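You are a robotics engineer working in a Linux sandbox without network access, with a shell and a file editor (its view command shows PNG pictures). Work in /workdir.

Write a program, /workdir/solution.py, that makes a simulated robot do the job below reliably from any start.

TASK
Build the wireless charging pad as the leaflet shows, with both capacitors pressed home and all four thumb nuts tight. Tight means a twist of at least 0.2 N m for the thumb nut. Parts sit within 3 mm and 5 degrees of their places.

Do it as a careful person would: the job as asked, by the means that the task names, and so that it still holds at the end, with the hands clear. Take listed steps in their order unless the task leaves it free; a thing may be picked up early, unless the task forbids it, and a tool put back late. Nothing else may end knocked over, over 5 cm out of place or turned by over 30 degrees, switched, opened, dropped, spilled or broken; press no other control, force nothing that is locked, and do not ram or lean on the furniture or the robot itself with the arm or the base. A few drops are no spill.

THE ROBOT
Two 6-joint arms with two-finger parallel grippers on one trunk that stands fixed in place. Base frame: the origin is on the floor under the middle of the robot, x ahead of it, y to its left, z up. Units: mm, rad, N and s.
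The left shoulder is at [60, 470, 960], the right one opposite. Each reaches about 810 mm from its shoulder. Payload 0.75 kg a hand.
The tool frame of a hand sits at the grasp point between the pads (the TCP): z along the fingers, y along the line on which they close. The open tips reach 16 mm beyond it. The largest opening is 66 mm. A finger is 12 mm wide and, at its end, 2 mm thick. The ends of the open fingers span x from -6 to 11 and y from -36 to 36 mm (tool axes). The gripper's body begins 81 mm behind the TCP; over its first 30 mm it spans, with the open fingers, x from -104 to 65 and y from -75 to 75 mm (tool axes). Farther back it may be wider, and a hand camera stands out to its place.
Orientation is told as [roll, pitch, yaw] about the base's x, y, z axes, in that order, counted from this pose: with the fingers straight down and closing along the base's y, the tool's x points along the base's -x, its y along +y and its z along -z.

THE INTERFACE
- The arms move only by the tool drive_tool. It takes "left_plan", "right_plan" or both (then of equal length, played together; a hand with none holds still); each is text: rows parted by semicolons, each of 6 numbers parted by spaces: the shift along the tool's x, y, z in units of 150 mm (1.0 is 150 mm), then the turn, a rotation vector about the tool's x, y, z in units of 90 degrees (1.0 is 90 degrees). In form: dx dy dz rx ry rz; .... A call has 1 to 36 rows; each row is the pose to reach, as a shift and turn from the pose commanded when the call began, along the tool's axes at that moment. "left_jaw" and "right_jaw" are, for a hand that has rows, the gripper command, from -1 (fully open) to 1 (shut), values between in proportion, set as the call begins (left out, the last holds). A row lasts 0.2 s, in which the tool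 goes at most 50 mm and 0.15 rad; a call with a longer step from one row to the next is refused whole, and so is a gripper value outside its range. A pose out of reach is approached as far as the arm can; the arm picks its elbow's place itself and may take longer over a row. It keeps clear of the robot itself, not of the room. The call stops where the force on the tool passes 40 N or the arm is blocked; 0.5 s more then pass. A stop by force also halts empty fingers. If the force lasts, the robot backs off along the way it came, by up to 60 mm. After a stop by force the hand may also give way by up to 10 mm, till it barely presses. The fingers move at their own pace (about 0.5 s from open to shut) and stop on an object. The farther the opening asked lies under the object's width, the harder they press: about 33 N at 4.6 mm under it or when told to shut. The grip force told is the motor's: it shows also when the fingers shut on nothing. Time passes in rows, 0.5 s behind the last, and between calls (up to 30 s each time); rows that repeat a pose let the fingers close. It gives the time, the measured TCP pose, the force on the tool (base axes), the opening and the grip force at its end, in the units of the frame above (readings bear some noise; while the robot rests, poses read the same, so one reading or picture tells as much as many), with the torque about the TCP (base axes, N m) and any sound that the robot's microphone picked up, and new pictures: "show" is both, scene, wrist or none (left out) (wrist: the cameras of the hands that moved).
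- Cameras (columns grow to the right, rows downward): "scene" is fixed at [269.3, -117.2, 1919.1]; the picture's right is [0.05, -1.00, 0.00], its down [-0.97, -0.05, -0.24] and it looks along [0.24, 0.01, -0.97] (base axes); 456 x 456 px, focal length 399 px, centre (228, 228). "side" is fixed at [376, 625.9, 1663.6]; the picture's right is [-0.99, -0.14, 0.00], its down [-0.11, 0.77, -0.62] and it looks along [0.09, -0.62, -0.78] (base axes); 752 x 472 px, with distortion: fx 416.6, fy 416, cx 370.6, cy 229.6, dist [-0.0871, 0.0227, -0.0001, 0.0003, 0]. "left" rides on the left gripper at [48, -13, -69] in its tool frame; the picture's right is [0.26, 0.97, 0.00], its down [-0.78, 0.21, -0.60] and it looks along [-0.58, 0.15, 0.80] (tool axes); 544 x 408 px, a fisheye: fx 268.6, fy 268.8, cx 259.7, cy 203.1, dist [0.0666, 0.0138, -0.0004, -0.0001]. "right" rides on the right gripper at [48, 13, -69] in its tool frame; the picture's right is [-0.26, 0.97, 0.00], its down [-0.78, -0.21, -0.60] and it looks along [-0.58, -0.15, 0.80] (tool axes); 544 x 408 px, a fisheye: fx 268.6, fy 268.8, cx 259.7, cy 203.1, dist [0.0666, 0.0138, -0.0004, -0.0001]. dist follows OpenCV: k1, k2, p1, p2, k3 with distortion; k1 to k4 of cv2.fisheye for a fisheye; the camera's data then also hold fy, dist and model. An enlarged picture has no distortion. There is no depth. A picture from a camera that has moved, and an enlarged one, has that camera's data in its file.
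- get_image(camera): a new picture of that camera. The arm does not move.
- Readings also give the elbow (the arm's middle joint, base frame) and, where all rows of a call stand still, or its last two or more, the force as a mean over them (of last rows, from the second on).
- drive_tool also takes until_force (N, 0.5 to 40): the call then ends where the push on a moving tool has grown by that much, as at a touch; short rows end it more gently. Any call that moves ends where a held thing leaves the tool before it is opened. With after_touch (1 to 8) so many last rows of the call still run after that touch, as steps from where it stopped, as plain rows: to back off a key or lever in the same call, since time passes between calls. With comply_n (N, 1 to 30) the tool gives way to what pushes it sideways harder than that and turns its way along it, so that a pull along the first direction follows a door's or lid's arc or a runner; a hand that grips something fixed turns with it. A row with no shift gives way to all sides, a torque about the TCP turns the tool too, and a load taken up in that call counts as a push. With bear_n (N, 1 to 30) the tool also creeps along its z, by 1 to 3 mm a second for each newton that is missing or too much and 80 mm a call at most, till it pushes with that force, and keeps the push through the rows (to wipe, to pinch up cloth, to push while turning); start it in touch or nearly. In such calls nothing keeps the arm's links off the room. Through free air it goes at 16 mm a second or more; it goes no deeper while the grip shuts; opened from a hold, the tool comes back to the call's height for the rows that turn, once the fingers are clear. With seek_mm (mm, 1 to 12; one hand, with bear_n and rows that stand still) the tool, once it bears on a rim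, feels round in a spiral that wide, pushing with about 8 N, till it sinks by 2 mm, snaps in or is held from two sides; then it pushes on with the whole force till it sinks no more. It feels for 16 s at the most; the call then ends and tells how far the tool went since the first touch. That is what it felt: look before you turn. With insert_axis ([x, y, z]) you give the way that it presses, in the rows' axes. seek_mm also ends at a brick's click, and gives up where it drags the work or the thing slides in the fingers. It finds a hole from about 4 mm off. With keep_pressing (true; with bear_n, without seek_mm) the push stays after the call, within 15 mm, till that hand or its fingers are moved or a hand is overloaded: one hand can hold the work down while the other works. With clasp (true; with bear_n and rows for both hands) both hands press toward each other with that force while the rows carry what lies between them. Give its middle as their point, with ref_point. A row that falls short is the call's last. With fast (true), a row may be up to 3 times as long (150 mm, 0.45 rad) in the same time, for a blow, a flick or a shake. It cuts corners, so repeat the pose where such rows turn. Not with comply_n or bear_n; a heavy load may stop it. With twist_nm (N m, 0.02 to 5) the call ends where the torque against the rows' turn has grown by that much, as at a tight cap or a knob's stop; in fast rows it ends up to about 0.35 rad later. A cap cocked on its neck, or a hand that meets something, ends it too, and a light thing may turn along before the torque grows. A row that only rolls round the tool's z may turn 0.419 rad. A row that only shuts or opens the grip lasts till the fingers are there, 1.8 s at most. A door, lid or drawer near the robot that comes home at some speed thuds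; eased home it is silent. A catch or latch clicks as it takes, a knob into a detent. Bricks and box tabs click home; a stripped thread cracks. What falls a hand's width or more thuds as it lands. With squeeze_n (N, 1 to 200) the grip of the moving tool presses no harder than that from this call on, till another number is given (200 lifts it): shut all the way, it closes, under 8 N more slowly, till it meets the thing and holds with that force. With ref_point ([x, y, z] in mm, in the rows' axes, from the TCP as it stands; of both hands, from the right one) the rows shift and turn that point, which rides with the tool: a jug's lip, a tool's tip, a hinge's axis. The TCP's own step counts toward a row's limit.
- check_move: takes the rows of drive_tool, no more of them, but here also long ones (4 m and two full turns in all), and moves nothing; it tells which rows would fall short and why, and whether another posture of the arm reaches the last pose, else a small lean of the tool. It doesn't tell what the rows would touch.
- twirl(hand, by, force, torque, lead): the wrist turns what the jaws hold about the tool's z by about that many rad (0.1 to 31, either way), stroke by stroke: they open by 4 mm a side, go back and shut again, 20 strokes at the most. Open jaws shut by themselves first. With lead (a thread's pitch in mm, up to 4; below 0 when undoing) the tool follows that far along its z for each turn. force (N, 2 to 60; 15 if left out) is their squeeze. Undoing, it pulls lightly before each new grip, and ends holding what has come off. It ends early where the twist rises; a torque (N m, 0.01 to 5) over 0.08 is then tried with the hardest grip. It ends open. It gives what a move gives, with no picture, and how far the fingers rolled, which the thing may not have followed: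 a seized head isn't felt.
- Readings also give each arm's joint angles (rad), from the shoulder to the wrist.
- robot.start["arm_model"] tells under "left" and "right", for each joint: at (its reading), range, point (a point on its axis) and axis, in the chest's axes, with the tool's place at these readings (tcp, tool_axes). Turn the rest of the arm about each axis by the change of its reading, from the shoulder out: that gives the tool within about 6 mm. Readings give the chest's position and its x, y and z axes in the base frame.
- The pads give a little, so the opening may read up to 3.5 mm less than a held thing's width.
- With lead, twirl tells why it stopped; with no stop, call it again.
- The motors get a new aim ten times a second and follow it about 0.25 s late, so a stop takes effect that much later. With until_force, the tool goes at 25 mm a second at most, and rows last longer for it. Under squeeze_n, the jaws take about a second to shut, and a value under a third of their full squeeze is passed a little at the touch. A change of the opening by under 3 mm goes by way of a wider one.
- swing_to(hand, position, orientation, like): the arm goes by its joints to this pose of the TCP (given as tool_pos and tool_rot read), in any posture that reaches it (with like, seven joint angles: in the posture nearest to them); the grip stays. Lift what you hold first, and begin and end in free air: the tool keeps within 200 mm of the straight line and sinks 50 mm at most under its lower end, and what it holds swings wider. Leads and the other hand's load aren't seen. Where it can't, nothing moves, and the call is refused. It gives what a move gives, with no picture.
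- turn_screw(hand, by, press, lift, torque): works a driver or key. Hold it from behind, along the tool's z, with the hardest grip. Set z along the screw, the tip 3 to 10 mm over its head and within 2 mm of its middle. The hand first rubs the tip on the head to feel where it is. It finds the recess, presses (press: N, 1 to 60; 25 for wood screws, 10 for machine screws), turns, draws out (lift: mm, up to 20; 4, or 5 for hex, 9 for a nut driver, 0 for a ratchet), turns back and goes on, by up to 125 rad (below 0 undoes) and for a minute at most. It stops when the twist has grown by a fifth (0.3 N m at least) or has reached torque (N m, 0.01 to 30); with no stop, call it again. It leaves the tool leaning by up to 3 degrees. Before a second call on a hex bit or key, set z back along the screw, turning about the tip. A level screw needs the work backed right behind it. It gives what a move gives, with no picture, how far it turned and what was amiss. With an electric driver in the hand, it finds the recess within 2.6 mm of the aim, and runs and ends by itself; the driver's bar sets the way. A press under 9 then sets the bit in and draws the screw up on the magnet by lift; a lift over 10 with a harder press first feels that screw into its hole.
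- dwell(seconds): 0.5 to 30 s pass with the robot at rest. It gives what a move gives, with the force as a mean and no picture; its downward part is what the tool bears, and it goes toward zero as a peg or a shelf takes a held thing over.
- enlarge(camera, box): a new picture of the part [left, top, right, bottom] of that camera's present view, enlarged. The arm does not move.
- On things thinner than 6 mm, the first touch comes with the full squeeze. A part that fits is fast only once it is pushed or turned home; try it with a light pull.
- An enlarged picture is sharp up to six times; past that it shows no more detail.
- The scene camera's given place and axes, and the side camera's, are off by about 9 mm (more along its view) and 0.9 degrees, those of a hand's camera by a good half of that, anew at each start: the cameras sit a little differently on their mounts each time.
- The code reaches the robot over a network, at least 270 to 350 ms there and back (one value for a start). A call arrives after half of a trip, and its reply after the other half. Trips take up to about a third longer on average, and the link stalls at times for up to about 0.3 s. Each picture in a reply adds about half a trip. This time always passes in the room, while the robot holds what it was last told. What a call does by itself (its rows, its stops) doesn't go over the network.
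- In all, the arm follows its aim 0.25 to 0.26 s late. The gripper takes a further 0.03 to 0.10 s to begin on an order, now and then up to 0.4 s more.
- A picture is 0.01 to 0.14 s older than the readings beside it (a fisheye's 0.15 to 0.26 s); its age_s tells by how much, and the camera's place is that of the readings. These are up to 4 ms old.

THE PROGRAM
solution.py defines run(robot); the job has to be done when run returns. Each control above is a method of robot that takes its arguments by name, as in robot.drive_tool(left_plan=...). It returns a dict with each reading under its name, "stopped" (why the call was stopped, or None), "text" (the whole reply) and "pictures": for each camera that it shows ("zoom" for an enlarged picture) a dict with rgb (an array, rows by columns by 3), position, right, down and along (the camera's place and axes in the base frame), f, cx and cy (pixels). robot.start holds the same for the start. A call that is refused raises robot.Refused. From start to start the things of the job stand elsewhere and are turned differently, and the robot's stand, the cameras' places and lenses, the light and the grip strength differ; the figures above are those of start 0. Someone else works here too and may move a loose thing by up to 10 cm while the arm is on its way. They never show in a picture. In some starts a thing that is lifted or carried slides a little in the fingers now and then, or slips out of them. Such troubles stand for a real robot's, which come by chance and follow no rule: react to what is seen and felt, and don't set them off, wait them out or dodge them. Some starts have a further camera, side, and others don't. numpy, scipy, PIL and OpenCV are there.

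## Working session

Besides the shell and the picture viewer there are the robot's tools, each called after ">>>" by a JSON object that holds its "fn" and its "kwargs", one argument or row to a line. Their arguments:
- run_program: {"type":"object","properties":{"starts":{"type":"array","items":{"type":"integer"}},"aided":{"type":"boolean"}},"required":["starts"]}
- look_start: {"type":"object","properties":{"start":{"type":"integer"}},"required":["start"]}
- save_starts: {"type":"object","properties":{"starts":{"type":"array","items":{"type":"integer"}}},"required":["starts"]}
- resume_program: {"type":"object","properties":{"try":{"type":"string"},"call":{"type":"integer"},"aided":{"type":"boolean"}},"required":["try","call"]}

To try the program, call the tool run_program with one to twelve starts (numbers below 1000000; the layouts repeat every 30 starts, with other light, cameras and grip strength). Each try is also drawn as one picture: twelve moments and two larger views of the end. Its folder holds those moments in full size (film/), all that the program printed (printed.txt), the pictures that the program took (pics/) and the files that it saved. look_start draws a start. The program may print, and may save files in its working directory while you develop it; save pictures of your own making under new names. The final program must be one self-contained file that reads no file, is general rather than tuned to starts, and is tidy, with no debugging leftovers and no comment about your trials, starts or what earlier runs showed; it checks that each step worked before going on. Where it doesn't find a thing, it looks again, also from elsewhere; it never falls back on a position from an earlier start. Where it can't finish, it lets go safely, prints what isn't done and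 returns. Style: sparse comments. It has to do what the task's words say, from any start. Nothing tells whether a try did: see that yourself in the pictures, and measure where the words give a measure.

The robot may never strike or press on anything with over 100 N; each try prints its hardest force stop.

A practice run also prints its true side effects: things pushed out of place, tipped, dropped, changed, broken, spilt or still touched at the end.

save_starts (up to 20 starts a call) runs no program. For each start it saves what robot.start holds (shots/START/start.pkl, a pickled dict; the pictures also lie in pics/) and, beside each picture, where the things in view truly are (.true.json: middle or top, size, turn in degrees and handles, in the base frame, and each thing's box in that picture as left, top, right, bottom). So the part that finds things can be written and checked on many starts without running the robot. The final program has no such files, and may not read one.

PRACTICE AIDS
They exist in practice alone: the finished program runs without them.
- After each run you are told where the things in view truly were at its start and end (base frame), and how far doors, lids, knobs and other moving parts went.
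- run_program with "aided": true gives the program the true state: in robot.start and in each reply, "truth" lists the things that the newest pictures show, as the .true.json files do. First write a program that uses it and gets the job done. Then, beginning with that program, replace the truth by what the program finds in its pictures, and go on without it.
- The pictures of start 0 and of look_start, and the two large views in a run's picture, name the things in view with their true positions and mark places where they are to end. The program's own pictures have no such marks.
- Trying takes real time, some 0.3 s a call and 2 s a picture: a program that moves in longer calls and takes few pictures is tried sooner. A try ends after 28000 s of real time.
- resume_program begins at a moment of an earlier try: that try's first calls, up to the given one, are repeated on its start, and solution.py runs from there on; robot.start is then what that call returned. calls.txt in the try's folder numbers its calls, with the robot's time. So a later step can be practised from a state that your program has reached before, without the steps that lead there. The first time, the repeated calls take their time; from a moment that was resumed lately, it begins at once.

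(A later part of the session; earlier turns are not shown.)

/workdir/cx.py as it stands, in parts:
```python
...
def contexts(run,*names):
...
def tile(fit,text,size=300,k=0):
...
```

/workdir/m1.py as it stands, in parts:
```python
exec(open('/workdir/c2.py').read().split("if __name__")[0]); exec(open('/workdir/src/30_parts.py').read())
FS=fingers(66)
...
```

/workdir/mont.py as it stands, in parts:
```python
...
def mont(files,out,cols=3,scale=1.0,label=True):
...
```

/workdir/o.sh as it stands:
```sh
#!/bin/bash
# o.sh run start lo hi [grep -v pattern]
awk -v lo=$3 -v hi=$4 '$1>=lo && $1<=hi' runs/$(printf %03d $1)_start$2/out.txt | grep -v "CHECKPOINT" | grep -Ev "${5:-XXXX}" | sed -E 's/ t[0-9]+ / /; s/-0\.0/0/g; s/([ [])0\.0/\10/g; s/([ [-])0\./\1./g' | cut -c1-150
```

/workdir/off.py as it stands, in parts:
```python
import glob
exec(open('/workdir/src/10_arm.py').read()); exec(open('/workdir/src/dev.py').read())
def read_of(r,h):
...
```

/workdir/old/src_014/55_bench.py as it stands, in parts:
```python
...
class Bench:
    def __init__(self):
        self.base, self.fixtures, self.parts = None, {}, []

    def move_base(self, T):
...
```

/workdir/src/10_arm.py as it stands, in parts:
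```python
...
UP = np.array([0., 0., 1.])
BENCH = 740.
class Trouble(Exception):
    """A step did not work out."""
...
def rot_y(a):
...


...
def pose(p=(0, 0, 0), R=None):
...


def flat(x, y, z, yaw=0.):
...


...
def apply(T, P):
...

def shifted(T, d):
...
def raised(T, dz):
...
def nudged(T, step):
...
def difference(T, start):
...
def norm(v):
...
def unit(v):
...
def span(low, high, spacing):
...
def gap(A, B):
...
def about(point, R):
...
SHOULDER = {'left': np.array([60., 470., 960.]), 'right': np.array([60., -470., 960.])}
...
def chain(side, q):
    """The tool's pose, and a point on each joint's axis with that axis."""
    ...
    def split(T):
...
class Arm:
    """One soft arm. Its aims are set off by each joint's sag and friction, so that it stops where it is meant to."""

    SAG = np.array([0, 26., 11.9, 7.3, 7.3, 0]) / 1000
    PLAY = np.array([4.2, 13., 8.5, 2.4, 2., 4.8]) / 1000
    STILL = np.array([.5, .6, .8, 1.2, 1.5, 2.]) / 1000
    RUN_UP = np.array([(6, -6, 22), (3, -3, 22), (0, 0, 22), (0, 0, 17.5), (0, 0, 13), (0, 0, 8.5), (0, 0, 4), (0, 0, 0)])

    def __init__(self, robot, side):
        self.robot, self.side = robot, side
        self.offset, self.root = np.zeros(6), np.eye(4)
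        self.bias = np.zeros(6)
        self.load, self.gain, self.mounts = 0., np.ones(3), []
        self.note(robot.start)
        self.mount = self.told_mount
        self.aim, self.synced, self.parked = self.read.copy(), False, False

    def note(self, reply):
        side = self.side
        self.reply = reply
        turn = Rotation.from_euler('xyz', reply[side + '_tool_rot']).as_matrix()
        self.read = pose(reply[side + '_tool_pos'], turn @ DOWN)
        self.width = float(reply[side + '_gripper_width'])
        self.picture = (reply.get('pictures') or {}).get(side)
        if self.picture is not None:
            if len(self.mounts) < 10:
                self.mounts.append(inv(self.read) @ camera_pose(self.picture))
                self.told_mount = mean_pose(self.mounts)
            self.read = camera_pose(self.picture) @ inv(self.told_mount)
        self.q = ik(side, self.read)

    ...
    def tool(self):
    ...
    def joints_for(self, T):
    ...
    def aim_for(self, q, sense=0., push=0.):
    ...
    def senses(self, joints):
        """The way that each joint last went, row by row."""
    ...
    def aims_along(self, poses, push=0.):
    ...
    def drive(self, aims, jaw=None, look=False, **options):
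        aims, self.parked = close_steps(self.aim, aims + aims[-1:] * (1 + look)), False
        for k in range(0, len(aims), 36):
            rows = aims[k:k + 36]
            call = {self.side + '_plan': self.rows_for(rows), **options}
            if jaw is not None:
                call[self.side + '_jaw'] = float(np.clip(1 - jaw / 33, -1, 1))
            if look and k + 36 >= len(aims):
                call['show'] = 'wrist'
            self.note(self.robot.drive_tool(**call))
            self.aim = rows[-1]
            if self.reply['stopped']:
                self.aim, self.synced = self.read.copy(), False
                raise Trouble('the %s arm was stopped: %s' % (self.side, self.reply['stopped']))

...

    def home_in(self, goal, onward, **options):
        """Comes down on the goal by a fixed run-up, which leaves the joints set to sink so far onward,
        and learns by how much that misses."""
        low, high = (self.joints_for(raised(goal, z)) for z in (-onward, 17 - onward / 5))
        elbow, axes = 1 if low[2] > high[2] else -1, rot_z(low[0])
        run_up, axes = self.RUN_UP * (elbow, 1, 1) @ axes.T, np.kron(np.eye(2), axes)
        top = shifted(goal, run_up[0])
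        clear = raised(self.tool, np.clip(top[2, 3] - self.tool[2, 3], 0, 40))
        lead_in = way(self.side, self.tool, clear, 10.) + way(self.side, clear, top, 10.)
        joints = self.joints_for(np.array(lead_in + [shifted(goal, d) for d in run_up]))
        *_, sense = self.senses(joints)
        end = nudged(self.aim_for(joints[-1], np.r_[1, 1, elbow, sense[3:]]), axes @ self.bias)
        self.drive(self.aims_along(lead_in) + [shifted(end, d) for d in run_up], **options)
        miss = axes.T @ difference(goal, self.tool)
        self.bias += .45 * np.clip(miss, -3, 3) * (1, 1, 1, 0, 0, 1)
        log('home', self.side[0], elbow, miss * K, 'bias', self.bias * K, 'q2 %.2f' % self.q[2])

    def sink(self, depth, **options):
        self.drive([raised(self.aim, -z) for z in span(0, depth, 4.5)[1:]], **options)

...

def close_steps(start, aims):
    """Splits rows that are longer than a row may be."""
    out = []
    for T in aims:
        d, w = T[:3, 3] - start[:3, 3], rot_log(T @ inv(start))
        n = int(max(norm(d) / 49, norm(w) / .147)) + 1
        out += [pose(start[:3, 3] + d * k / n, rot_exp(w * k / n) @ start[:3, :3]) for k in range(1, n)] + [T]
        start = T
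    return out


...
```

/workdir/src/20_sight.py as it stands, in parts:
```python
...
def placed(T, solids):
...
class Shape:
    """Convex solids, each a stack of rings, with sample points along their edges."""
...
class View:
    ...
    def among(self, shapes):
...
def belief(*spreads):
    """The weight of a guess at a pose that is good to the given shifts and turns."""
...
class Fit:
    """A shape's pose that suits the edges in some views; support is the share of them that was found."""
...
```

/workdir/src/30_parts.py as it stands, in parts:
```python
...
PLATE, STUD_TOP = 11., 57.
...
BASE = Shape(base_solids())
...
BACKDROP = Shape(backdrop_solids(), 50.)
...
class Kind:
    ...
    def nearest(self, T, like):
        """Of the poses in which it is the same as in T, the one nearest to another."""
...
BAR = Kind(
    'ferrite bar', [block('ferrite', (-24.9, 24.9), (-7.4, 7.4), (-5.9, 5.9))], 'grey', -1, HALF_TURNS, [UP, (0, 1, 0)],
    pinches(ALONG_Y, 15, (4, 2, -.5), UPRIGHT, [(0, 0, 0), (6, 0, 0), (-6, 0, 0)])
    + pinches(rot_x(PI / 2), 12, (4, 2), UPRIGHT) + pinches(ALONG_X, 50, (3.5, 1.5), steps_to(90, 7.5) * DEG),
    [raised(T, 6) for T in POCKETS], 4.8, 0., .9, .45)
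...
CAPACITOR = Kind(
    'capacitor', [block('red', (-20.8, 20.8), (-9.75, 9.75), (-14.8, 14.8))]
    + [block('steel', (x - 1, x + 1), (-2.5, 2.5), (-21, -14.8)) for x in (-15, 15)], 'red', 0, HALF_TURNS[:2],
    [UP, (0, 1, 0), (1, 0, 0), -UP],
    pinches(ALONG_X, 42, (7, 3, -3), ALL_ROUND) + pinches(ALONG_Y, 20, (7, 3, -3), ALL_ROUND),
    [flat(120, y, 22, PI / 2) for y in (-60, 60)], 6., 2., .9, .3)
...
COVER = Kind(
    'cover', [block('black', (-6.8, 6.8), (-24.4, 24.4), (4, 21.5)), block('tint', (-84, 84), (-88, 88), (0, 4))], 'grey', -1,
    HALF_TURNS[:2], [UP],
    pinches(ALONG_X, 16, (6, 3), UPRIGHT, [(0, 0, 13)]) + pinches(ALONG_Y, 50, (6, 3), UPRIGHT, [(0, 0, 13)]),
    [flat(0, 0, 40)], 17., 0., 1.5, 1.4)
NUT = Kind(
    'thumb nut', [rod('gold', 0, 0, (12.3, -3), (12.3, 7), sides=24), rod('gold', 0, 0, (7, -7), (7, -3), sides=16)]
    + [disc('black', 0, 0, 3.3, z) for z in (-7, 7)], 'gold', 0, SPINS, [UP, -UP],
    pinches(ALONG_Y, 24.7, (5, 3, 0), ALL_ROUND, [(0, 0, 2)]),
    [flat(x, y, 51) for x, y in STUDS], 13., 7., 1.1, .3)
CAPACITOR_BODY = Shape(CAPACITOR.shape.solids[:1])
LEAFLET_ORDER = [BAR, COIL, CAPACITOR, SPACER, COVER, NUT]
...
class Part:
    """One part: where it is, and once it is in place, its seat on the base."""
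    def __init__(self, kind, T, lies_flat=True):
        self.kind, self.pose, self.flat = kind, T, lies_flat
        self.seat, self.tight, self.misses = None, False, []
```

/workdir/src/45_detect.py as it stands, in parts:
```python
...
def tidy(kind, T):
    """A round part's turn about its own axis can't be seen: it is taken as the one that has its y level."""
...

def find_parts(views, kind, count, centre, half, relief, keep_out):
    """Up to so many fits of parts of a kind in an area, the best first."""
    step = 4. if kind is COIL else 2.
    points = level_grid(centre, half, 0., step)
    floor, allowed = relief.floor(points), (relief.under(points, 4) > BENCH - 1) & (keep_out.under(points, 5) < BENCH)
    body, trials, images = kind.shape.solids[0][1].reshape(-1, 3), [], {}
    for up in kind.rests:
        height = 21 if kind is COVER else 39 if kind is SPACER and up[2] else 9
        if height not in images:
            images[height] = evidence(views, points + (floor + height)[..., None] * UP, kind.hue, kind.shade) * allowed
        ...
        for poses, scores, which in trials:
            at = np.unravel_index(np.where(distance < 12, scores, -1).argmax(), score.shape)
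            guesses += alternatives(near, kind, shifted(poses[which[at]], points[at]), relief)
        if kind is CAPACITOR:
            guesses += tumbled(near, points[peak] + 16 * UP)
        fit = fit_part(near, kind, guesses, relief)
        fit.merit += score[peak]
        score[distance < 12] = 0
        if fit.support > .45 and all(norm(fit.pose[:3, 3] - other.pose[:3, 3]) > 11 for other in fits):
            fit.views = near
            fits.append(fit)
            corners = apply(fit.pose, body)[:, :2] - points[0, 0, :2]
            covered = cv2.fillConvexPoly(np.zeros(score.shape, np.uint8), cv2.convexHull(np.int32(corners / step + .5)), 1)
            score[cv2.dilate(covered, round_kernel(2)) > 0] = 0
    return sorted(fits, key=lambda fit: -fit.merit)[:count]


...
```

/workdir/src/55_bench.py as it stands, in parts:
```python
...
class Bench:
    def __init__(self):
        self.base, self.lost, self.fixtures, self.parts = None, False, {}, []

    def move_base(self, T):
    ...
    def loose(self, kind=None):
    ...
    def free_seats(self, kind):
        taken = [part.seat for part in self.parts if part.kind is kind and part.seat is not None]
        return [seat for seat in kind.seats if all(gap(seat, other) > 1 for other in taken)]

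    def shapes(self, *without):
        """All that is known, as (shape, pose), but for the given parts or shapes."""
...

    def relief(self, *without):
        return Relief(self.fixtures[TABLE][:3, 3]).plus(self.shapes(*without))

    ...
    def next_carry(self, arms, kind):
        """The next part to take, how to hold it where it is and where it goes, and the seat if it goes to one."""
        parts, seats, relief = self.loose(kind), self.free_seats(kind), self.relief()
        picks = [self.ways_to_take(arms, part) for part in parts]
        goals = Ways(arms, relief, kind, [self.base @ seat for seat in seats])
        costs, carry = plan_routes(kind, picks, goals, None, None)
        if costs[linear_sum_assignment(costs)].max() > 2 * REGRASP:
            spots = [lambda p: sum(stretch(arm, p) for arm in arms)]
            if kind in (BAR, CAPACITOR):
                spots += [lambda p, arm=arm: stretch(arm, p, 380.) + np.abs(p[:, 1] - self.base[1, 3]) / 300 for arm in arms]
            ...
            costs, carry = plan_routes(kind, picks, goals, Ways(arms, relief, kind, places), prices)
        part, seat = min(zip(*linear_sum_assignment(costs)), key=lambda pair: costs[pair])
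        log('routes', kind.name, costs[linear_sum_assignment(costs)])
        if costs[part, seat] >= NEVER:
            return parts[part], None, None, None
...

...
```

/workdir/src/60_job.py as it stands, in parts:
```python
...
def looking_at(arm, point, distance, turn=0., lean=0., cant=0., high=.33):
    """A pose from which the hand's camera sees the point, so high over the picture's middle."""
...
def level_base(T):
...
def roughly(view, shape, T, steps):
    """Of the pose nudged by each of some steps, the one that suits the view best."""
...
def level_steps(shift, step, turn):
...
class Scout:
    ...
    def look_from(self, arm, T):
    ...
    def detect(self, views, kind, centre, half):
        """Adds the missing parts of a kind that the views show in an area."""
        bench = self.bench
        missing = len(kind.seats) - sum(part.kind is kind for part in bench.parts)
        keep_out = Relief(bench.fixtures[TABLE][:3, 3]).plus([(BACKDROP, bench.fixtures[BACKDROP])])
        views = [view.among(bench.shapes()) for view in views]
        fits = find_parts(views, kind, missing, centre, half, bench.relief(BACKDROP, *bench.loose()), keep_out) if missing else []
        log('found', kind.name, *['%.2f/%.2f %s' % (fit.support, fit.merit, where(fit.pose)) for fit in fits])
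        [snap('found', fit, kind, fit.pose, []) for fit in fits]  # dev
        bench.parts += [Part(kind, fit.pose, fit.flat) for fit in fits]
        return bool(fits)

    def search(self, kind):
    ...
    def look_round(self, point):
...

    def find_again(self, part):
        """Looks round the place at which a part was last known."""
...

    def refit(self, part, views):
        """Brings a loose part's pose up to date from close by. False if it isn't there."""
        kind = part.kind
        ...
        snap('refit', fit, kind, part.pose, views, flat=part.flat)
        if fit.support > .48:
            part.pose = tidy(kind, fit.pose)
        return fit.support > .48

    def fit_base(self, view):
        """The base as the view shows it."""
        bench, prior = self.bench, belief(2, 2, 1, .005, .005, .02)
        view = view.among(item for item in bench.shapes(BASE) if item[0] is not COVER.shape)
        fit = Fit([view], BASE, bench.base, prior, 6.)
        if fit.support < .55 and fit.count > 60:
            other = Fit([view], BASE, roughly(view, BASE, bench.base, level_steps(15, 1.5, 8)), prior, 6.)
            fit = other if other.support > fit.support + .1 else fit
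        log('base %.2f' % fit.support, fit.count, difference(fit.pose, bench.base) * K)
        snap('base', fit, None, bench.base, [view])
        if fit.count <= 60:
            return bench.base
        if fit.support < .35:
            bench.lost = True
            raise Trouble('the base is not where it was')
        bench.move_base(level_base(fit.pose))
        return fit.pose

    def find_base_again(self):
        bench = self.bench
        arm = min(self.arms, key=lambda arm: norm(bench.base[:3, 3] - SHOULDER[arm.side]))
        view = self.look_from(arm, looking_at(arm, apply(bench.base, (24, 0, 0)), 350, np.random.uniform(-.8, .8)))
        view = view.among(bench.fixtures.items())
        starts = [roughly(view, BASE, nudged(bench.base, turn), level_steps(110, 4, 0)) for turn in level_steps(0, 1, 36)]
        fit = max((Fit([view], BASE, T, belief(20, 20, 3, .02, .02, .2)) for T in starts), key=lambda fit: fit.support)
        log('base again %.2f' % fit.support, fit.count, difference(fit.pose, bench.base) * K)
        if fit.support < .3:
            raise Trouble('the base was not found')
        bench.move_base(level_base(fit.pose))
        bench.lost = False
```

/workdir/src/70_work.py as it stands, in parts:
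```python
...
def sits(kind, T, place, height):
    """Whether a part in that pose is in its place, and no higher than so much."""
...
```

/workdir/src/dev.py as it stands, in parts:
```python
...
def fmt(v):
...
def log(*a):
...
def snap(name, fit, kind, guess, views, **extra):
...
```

View /workdir/v/a.png

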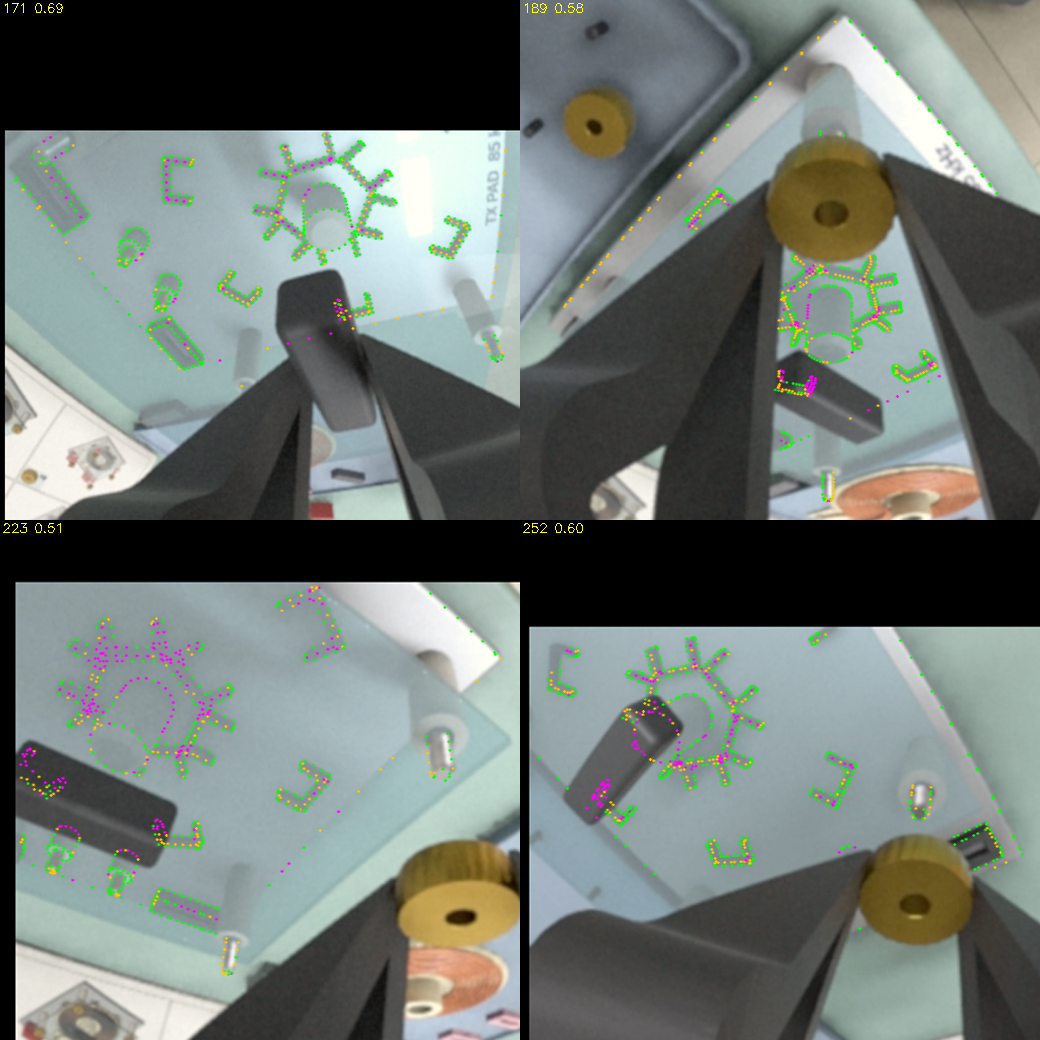

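```bash
cd /workdir; grep -h " found " runs/020_start*/out.txt | grep -v "^32 " | cut -c1-150 | sort -k4,5 | awk '{print}' | head -60; grep -h "^32 .* found " runs/020_start*/out.txt | sed -E 's/\([^)]*\)//g' | cut -c1-150
```

```text
304 t981 found ferrite bar 0.84/1.42 (413,78,757 t0)
76 t273 found ferrite bar 0.76/1.50 (354,104,746 t0)
88 t285 found ferrite bar 0.82/1.37 (410,188,750 t79)
101 t443 found thumb nut 0.73/1.70 (284,23,747 t0)
105 t461 found thumb nut 0.72/1.68 (284,23,747 t0)
108 t387 found thumb nut 0.66/1.59 (335,39,747 t0)
109 t479 found thumb nut 0.78/1.73 (284,23,747 t0)
112 t405 found thumb nut 0.71/1.65 (335,39,747 t0)
113 t497 found thumb nut 0.81/1.76 (284,23,747 t0)
116 t423 found thumb nut 0.68/1.62 (335,39,747 t0)
120 t441 found thumb nut 0.67/1.60 (335,39,747 t0)
124 t458 found thumb nut 0.70/1.64 (335,39,747 t0)
128 t476 found thumb nut 0.67/1.61 (335,39,747 t0)
132 t494 found thumb nut 0.69/1.62 (335,39,747 t0)
136 t512 found thumb nut 0.67/1.61 (335,39,747 t0)
140 t529 found thumb nut 0.68/1.61 (335,39,747 t0)
144 t547 found thumb nut 0.67/1.61 (335,39,747 t0)
148 t564 found thumb nut 0.68/1.62 (335,39,747 t0)
152 t582 found thumb nut 0.73/1.66 (335,39,747 t0)
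278 t806 found thumb nut 0.72/1.61 (346,46,802 t0)
37 t152 found thumb nut 0.68/1.64 (284,23,747 t0)
41 t170 found thumb nut 0.72/1.69 (284,23,747 t0)
45 t188 found thumb nut 0.75/1.71 (284,23,747 t0)
48 t183 found thumb nut 0.66/1.61 (335,39,747 t0)
49 t206 found thumb nut 0.79/1.75 (284,23,747 t0)
53 t224 found thumb nut 0.75/1.71 (284,23,747 t0)
57 t243 found thumb nut 0.73/1.69 (284,23,747 t0)
61 t261 found thumb nut 0.74/1.71 (284,23,747 t0)
65 t279 found thumb nut 0.75/1.72 (284,23,747 t0)
69 t297 found thumb nut 0.70/1.66 (284,23,747 t0)
73 t315 found thumb nut 0.80/1.77 (284,23,747 t0)
77 t334 found thumb nut 0.80/1.76 (284,23,747 t0)
81 t352 found thumb nut 0.71/1.67 (284,23,747 t0)
85 t370 found thumb nut 0.70/1.67 (284,23,747 t0)
89 t388 found thumb nut 0.74/1.70 (284,23,747 t0)
93 t336 found thumb nut 0.73/1.66 (335,39,747 t0)
93 t406 found thumb nut 0.77/1.72 (284,23,747 t0)
97 t424 found thumb nut 0.78/1.74 (284,23,747 t0)
32 t122 found coil 0.76/1.50 
32 t122 found cover 0.83/1.52 
32 t122 found capacitor 0.87/1.58  0.81/1.49 
32 t122 found thumb nut 0.77/1.69  0.73/1.65  0.65/1.62  0.71/1.62 
32 t122 found spacer 0.99/1.62  0.98/1.61  0.89/1.55  0.86/1.48 
32 t122 found ferrite bar 0.96/1.62  0.97/1.56  0.88/1.56  0.84/1.51  0.75/1.42  0.79/1.39 
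32 t119 found coil 0.82/1.57 
32 t119 found cover 0.88/1.50 
32 t119 found capacitor 0.87/1.63  0.76/1.55 
32 t119 found thumb nut 0.73/1.69  0.70/1.64  0.71/1.64  0.70/1.63 
32 t119 found spacer 1.01/1.67  0.96/1.61  0.96/1.56  0.86/1.49 
32 t119 found ferrite bar 0.85/1.56  0.80/1.52  0.78/1.49  0.83/1.49  0.77/1.42  0.73/1.39 
32 t121 found coil 0.82/1.58 
32 t121 found cover 0.79/1.43 
32 t121 found capacitor 0.88/1.66  0.83/1.53 
32 t121 found thumb nut 0.69/1.63  0.63/1.60  0.68/1.58  0.71/1.58 
32 t121 found spacer 0.95/1.63  0.96/1.62  0.93/1.60  0.91/1.58 
32 t121 found ferrite bar 0.92/1.59  0.86/1.55  0.88/1.53  0.80/1.49  0.79/1.49  0.82/1.48 
32 t120 found coil 0.81/1.57 
32 t120 found cover 0.72/1.40 
32 t120 found capacitor 0.81/1.54  0.80/1.44 
32 t120 found thumb nut 0.75/1.69  0.75/1.64  0.66/1.61  0.64/1.58 
32 t120 found spacer 0.88/1.53  0.79/1.47  0.82/1.45  0.88/1.45 
32 t120 found ferrite bar 0.96/1.64  0.80/1.51  0.88/1.51  0.75/1.48  0.82/1.47  0.75/1.43 
32 t120 found coil 0.85/1.61 
32 t120 found cover 0.75/1.37 
32 t120 found capacitor 0.93/1.66  0.88/1.60 
32 t120 found thumb nut 0.71/1.68  0.72/1.64  0.68/1.63  0.66/1.62 
32 t120 found spacer 1.03/1.67  0.99/1.64  0.95/1.62  0.94/1.56 
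32 t120 found ferrite bar 0.93/1.59  0.87/1.57  0.88/1.55  0.87/1.55  0.79/1.50  0.79/1.42 
32 t120 found coil 0.83/1.59 
32 t120 found cover 0.72/1.40 
32 t120 found capacitor 0.93/1.72  0.82/1.56 
32 t120 found thumb nut 0.72/1.68  0.73/1.63  0.68/1.62  0.70/1.56 
32 t120 found spacer 0.81/1.28  0.74/1.18  0.69/1.10  0.65/1.07 
32 t120 found ferrite bar 0.82/1.51  0.80/1.48  0.76/1.45  0.78/1.45  0.76/1.41  0.73/1.36 
```

```bash
cd /workdir; cp -r src old/src_020; grep -h HEARD runs/0*/out.txt runs/0*/printed.txt 2>/dev/null | cut -d' ' -f3- | sort | uniq -c | sort -rn | head; python3 - <<'E'
import re
def sub(f,a,b,n=1):
    s=open(f).read(); assert s.count(a)>=1,(f,a); assert n!=1 or s.count(a)==1,(f,a,s.count(a)); open(f,'w').write(s.replace(a,b))
def cut(f,a,b,new):
    s=open(f).read(); i=s.index(a); j=s.index(b,i); open(f,'w').write(s[:i]+new+s[j:])
open('ed.py','w').write('''def sub(f,a,b,n=1):
    f='/workdir/src/'+f; s=open(f).read(); assert s.count(a)>=1,(f,a); assert n!=1 or s.count(a)==1,(f,a,s.count(a)); open(f,'w').write(s.replace(a,b))
def cut(f,a,b,new):
    f='/workdir/src/'+f; s=open(f).read(); assert s.count(a)==1,(f,a,s.count(a)); i=s.index(a); j=s.index(b,i) if b else len(s); open(f,'w').write(s[:i]+new+s[j:])
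''')
E
python3 - <<'E'
import sys; sys.path.insert(0,'/workdir')
from ed import *
f='10_arm.py'
cut(f,"    RUN_UP = ","\n\n    def __init__","    RUN_UP = np.array([18, 40, 30]) / 1000")
sub(f,"        self.bias = np.zeros(6)\n","        self.bias, self.clicked = {1: np.zeros(6), -1: np.zeros(6)}, False\n")
sub(f,"""        self.picture = (reply.get""","""        heard = str(reply.get('heard'))
        self.clicked = ('snap' in heard or self.clicked) and 'pop' not in heard.split('snap')[-1]
        self.picture = (reply.get""")
cut(f,"    def home_in(","    def sink(",'''    def home_in(self, goal, onward, **options):
        """Comes down on the goal by a run-up that leaves the joints set to sink so far onward,
        and learns by how much that misses."""
        low, q, high = (self.joints_for(raised(goal, z)) for z in (-onward, 0, 12))
        elbow, (_, points, axes) = 1 if low[2] > high[2] else -1, chain(self.side, high)
        slant = np.cross(points[3] - points[:3], axes[:3]).T @ (self.RUN_UP * (1, 1, elbow))
        run_up = [12 * UP + t * slant for t in (1, 1, 1, .75, .5, .25, 0)] + [8 * UP, 4 * UP, 0 * UP]
        *_, sense = self.senses(self.joints_for(np.array([shifted(goal, d) for d in run_up])))
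        end = self.aim_for(q + self.bias[elbow], np.r_[1, 1, elbow, sense[3:]])
        clear = [raised(self.tool, z) for z in span(0, max(goal[2, 3] + 16 - self.tool[2, 3], 0), 8)[1:]]
        aims = self.aims_along(clear) if clear else []
        self.drive(aims + close_steps((aims or [self.aim])[-1], [shifted(end, d) for d in run_up], 16.), **options)
        self.bias[elbow] = np.clip(self.bias[elbow] + .35 * np.clip(q - self.q, -.006, .006), -.01, .01)
        log('home', self.side[0], elbow, difference(self.tool, goal) * K, 'bias', self.bias[elbow] * 1000, 'q2 %.2f' % self.q[2])

''')
sub(f,"def close_steps(start, aims):","def close_steps(start, aims, longest=49.):")
sub(f,"max(norm(d) / 49, norm(w) / .147)","max(norm(d), norm(w) * 333) / longest")
sub(f,"""        aims, self.parked = close_steps(self.aim, aims + aims[-1:] * (1 + look)), False
""","""        aims = close_steps(self.aim, aims + aims[-1:] * (1 + look), 147. if options.get('fast') else 49.)
        self.parked = False
""")
f='30_parts.py'
sub(f,"CAPACITOR_BODY = Shape(CAPACITOR.shape.solids[:1])","CAPACITOR_BODY, HANDLE = Shape(CAPACITOR.shape.solids[:1]), Shape(COVER.shape.solids[:1])")
sub(f,"        self.seat, self.tight, self.misses = None, False, []","        self.seat, self.tight, self.misses, self.fresh = None, False, [], False")
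f='45_detect.py'
sub(f,"def find_parts(views, kind, count, centre, half, relief, keep_out):\n    \"\"\"Up to so many fits of parts of a kind in an area, the best first.\"\"\"","def find_parts(views, kind, count, centre, half, relief, keep_out, known):\n    \"\"\"Up to so many fits of parts of a kind in an area, other than the known ones, the best first.\"\"\"")
sub(f,"for other in fits):\n            fit.views = near\n","for other in fits + known):\n")
f='55_bench.py'
sub(f,"        self.base, self.lost, self.fixtures, self.parts = None, False, {}, []","        self.base, self.fixtures, self.parts = None, {}, []\n        self.lost = self.just_found = False")
sub(f,"gap(seat, other) > 1 for","gap(seat, other) > 10 for")
sub(f,"    def relief(self, *without):",'''    def assembly(self, view):
        """The base with what stands firm on it as one shape, and the view with all else in it."""
        firm = [part for part in self.parts if part.seat is not None and part.kind not in (BAR, NUT)]
        solids = [s for part in firm for s in placed(part.seat, part.kind.shape.solids) if s[0] != 'tint']
        view = view.among((HANDLE if shape is COVER.shape else shape, T) for shape, T in self.shapes(BASE, *firm))
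        view.veiled = any(part.kind is COVER and gap(part.pose, self.base) < 120 for part in self.parts)
        return Shape(BASE.solids + solids) if solids else BASE, view

    def relief(self, *without):''')
sub(f,"        part, seat = min(zip(*linear_sum_assignment(costs)), key=lambda pair: costs[pair])\n","""        first = costs - 50 * np.array([[gap(part.pose, self.base @ flat(24, 0, 0)) < 115] for part in parts])
        part, seat = min(zip(*linear_sum_assignment(costs)), key=lambda pair: first[pair])
""")
f='60_job.py'
sub(f,"""        views = [view.among(bench.shapes()) for view in views]
        fits = find_parts(views, kind, missing, centre, half, bench.relief(BACKDROP, *bench.loose()), keep_out) if missing else []
""","""        views, relief = [view.among(bench.shapes()) for view in views], bench.relief(BACKDROP, *bench.loose())
        known = [part for part in bench.parts if part.kind is kind]
        fits = find_parts(views, kind, len(kind.seats) - len(known), centre, half, relief, keep_out, known)
""")
sub(f,"        missing = len(kind.seats) - sum(part.kind is kind for part in bench.parts)\n","")
sub(f,"""        bench.parts += [Part(kind, fit.pose, fit.flat) for fit in fits]
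        return bool(fits)
""","""        found = [Part(kind, fit.pose, fit.flat) for fit in fits]
        bench.parts += found
        return found
""")
cut(f,"    def find_again(","    def refit(",'''    def find_again(self, part, views=None):
        """Looks round the place at which a part was last known."""
        self.bench.parts.remove(part)
        point = np.r_[part.pose[:2, 3], BENCH + PLATE]
        for found in self.detect(views or self.look_round(point), part.kind, point, 140):
            found.fresh = True

''')
sub(f,"""        if fit.support > .48:
            part.pose = tidy(kind, fit.pose)
        return fit.support > .48
""","""        there, part.fresh = fit.support > (.3 if part.fresh else .48), False
        if there:
            part.pose = tidy(kind, fit.pose)
        return there
""")
cut(f,"    def fit_base(",None,'''    def fit_base(self, view):
        """The base as the view shows it."""
        bench, prior = self.bench, belief(2, 2, 1, .005, .005, .02)
        shape, view = bench.assembly(view)
        fit = Fit([view], shape, bench.base, prior, 5.)
        if fit.support < .5 and fit.count > 60:
            other = Fit([view], shape, roughly(view, shape, bench.base, level_steps(15, 1.5, 8)), prior, 5.)
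            fit = other if other.support > fit.support + .1 else fit
        log('base %.2f' % fit.support, fit.count, difference(fit.pose, bench.base) * K)
        snap('base', fit, None, bench.base, [view], firm=[(p.kind.name, p.seat) for p in bench.parts if p.seat is not None])
        if fit.count > 60 and fit.support > .35:
            bench.move_base(level_base(fit.pose))
            return fit.pose
        if fit.count > 60 and not bench.just_found:
            bench.lost = True
            raise Trouble('the base is not where it was')
        return bench.base

    def find_base_again(self):
        bench = self.bench
        arm = min(self.arms, key=lambda arm: norm(bench.base[:3, 3] - SHOULDER[arm.side]))
        shape, view = bench.assembly(self.look_from(arm, looking_at(arm, apply(bench.base, (24, 0, 0)), 350, np.random.uniform(-.8, .8))))
        starts = [roughly(view, shape, nudged(bench.base, turn), level_steps(110, 4, 0)) for turn in level_steps(0, 1, 36)]
        fit = max((Fit([view], shape, T, belief(20, 20, 3, .02, .02, .2)) for T in starts + [bench.base]), key=lambda fit: fit.support)
        log('base again %.2f' % fit.support, fit.count, difference(fit.pose, bench.base) * K)
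        if fit.support < .35:
            raise Trouble('the base was not found')
        bench.move_base(level_base(fit.pose))
        bench.lost, bench.just_found = False, True
''')
E
cat > t8.py <<'E'
exec(open('cx.py').read())
for run in sys.argv[1:]:
  for c in contexts('020_start'+run,'inspect'):
    k=c['kind']; P=belief(2,2,3,.06,.06,.06); out=[]
    for name,g in (('true',c['guess']),('up4',raised(c['guess'],-4.5)),('tilt',c['guess']@about(np.array([25.,0,0]),rot_y(.1))),('side',shifted(c['guess'],(2.5,2,-4)))):
        fs=[Fit(c['views'],k.shape,g,P,r,doubtful=True) for r in (2.5,6.)]
        out.append(name+' '+' '.join('%.2f%s'%(f.support,'S' if sits(k,f.pose,g,0) else '-') for f in fs))
        if name=='true': d=[fmt(difference(f.pose,k.nearest(g,f.pose))[:3]) for f in fs]
    print(run,c['n'],k.name[:7],*d,' | '.join(out))
E
export OMP_NUM_THREADS=1; python3 t8.py 4 2 7 0
```

```text
4 85 ferrite [0.3 0.0 2.2] [-0.6 0.7 2.0] true 0.62- 0.70- | up4 0.37S 0.68- | tilt 0.65S 0.69- | side 0.64- 0.70-
4 145 ferrite [-0.1 -0.1 0.5] [-0.1 -0.1 0.5] true 0.79S 0.79S | up4 0.73- 0.73- | tilt 0.76S 0.80- | side 0.27S 0.70-
4 301 ferrite [-0.4 0.2 2.2] [-0.4 0.2 2.2] true 0.87- 0.88- | up4 0.87- 0.87- | tilt 0.86- 0.86- | side 0.78- 0.77-
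2 92 spacer [0.5 -0.6 -0.4] [0.5 -0.6 -0.4] true 0.84S 0.84S | up4 0.84- 0.83- | tilt 0.47S 0.65S | side 0.74- 0.85-
2 121 spacer [0.9 -0.5 -1.8] [0.9 -0.5 -2.0] true 0.81S 0.82S | up4 0.81- 0.81- | tilt 0.79S 0.79S | side 0.41S 0.80-
2 142 spacer [-0.2 -0.1 0.7] [-0.2 -0.1 0.6] true 0.78S 0.78S | up4 0.56S 0.78- | tilt 0.58S 0.61S | side 0.79- 0.77-
2 165 spacer [-0.1 0.7 -0.8] [-0.1 0.7 -0.9] true 0.84S 0.84S | up4 0.60S 0.69- | tilt 0.51S 0.55S | side 0.82- 0.84-
2 182 cover [-0.4 0.7 0.0] [-0.4 0.7 0.1] true 0.67S 0.67S | up4 0.46S 0.66- | tilt 0.36S 0.55- | side 0.51S 0.70-
2 198 thumb n [-0.5 -0.5 0.4] [-0.4 -0.4 0.2] true 0.61S 0.60S | up4 0.60S 0.61- | tilt 0.60S 0.60S | side 0.52- 0.61-
2 216 thumb n [-0.2 -0.7 -0.7] [-0.2 -0.8 -0.7] true 0.75S 0.76S | up4 0.75- 0.76- | tilt 0.51S 0.75S | side 0.31S 0.75-
7 84 spacer [0.2 0.7 -1.7] [0.2 0.7 -1.7] true 0.82S 0.82S | up4 0.82- 0.82- | tilt 0.79S 0.80S | side 0.82- 0.82-
7 122 spacer [-1.3 0.2 1.1] [-1.3 0.2 1.1] true 0.80S 0.80S | up4 0.80- 0.80- | tilt 0.47S 0.49S | side 0.29S 0.62-
7 188 spacer [-0.5 0.1 0.5] [-0.5 0.2 0.1] true 0.78S 0.79S | up4 0.78- 0.78- | tilt 0.63S 0.77S | side 0.30S 0.30S
7 274 spacer [0.3 1.2 -0.6] [0.3 1.2 -0.6] true 0.76S 0.77S | up4 0.59S 0.61S | tilt 0.78S 0.78S | side 0.76- 0.76-
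0 106 spacer [-0.3 0.7 -1.3] [-0.3 0.7 -1.3] true 0.89S 0.89S | up4 0.88- 0.88- | tilt 0.52S 0.89S | side 0.67- 0.88-
0 313 spacer [0.1 -0.7 -0.1] [0.1 -0.7 -0.0] true 0.79S 0.78S | up4 0.79- 0.78- | tilt 0.51S 0.78- | side 0.55- 0.66-
```

```bash
cd /workdir; export OMP_NUM_THREADS=1; cat > t9.py <<'E'
exec(open('cx.py').read())
ims=[]
for c in contexts('020_start4','inspect'):
    k=c['kind']; f=Fit(c['views'],k.shape,c['guess'],belief(2,2,3,.06,.06,.06),6.,doubtful=True); g=Fit(c['views'],k.shape,c['guess'],belief(2,2,.05,.001,.001,.06),3.,doubtful=True)
    print(c['n'],f.support,g.support,fmt(difference(g.pose,c['guess'])*K),[np.round(unit(v.eye-c['guess'][:3,3]),2) for v in c['views']])
    ims+=[tile(f,'%d free'%c['n'],340,0),tile(f,'free',340,1),tile(g,'firm',340,0),tile(g,'firm',340,1)]
mont(ims,'v/a.png',4)
E
python3 t9.py; ./o.sh 20 4 70 86 'home|CHECK'; ./o.sh 20 4 285 302 'home|CHECK' | tail -12
```

```text
85 0.6976961488117018 0.6090268534443284 [0.6 0.4 -0.0 0.0 0.0 -0.3] [array([-0.29,  0.06,  0.95]), array([-0.33, -0.06,  0.94])]
145 0.7912903049963548 0.7776225595848124 [-0.1 -0.3 0.0 0.0 0.0 0.3] [array([-0.08,  0.25,  0.97]), array([-0.08,  0.32,  0.94])]
301 0.876002927347341 0.702506919732019 [-0.2 -0.2 0.0 -0.0 -0.0 0.2] [array([0.06, 0.12, 0.99]), array([-0.03,  0.33,  0.94])]
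70 refit ferrite bar .85 167 True [-.7 -.3 .1 0 0 .2]
73 reached [-1.8 1.4 -1.8 0 .3 -.3]
74 shut 13.80 of 15 33.00
75 held .81 185 [-.2 .2 .5 .1 -1.1 0] w 13.8
76 held .78 190 [0 0 .2 .1 -.1 .1] w 13.8
76 base .89 407 [-.6 0 .3 0 -.1 0]
77 held .76 193 [0 0 -.5 .3 1.7 -.1] w 13.8
77 base .84 369 [-.1 .1 .2 -.1 -.1 -.1]
77 lined up [0 -.8 11.1 .7 1.4 .4]
78 held .74 200 [0 0 .2 .1 0 0] w 13.8
78 base .83 350 [0 -.1 .5 -.1 -.1 0]
78 lined up [.2 0 7.1 .1 0 0]
79 lower .30 [.1 .3 1.8 0 -.2 0] [.1 -2.4 1.7]
80 lower -1.70 [-.2 .3 -.2 0 -.1 0] [-1.2 .6 3.2]
81 held .75 181 [0 0 .1 .2 -.2 0] w 13.8
81 base .81 339 [0 .3 .3 -.1 -.1 0]
81 in [-.3 .4 -.3 -.3 -.1 0]
85 base .88 700 [.6 -.3 .8 0 -.1 .1]
85 base .89 700 [-.5 -.2 .5 0 -.1 0]
85 inspect ferrite bar .69 398 [-.8 .6 2.2 -.9 -1.4 -.8]
293 held .73 155 [-.5 -.1 .7 0 -.4 .1] w 13.8
293 base .76 376 [-.5 0 .7 -.1 -.1 0]
293 lined up [.3 .1 2.0 .1 .3 .3]
294 lower .30 [-1.1 -.4 1.3 .1 .3 .3] [.1 -.1 4.9]
295 lower -1.70 [-1.2 -.5 1.1 .1 .3 .3] [-2.9 1.3 2.3]
296 lower -3.70 [-1.1 -.3 -1.0 .1 .3 .2] [-1.6 2.1 5.8]
297 held .74 146 [.4 0 -.4 -.1 -.8 .1] w 13.8
297 base .75 379 [.3 .2 .6 -.1 -.1 0]
297 in [.2 0 -.4 -.4 .9 .1]
301 base .79 700 [.2 -.2 .8 -.1 -.1 0]
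301 base .87 700 [-.2 0 .5 -.1 -.2 0]
301 inspect ferrite bar .87 349 [-.4 .2 2.1 -.7 -1.5 .5]
```

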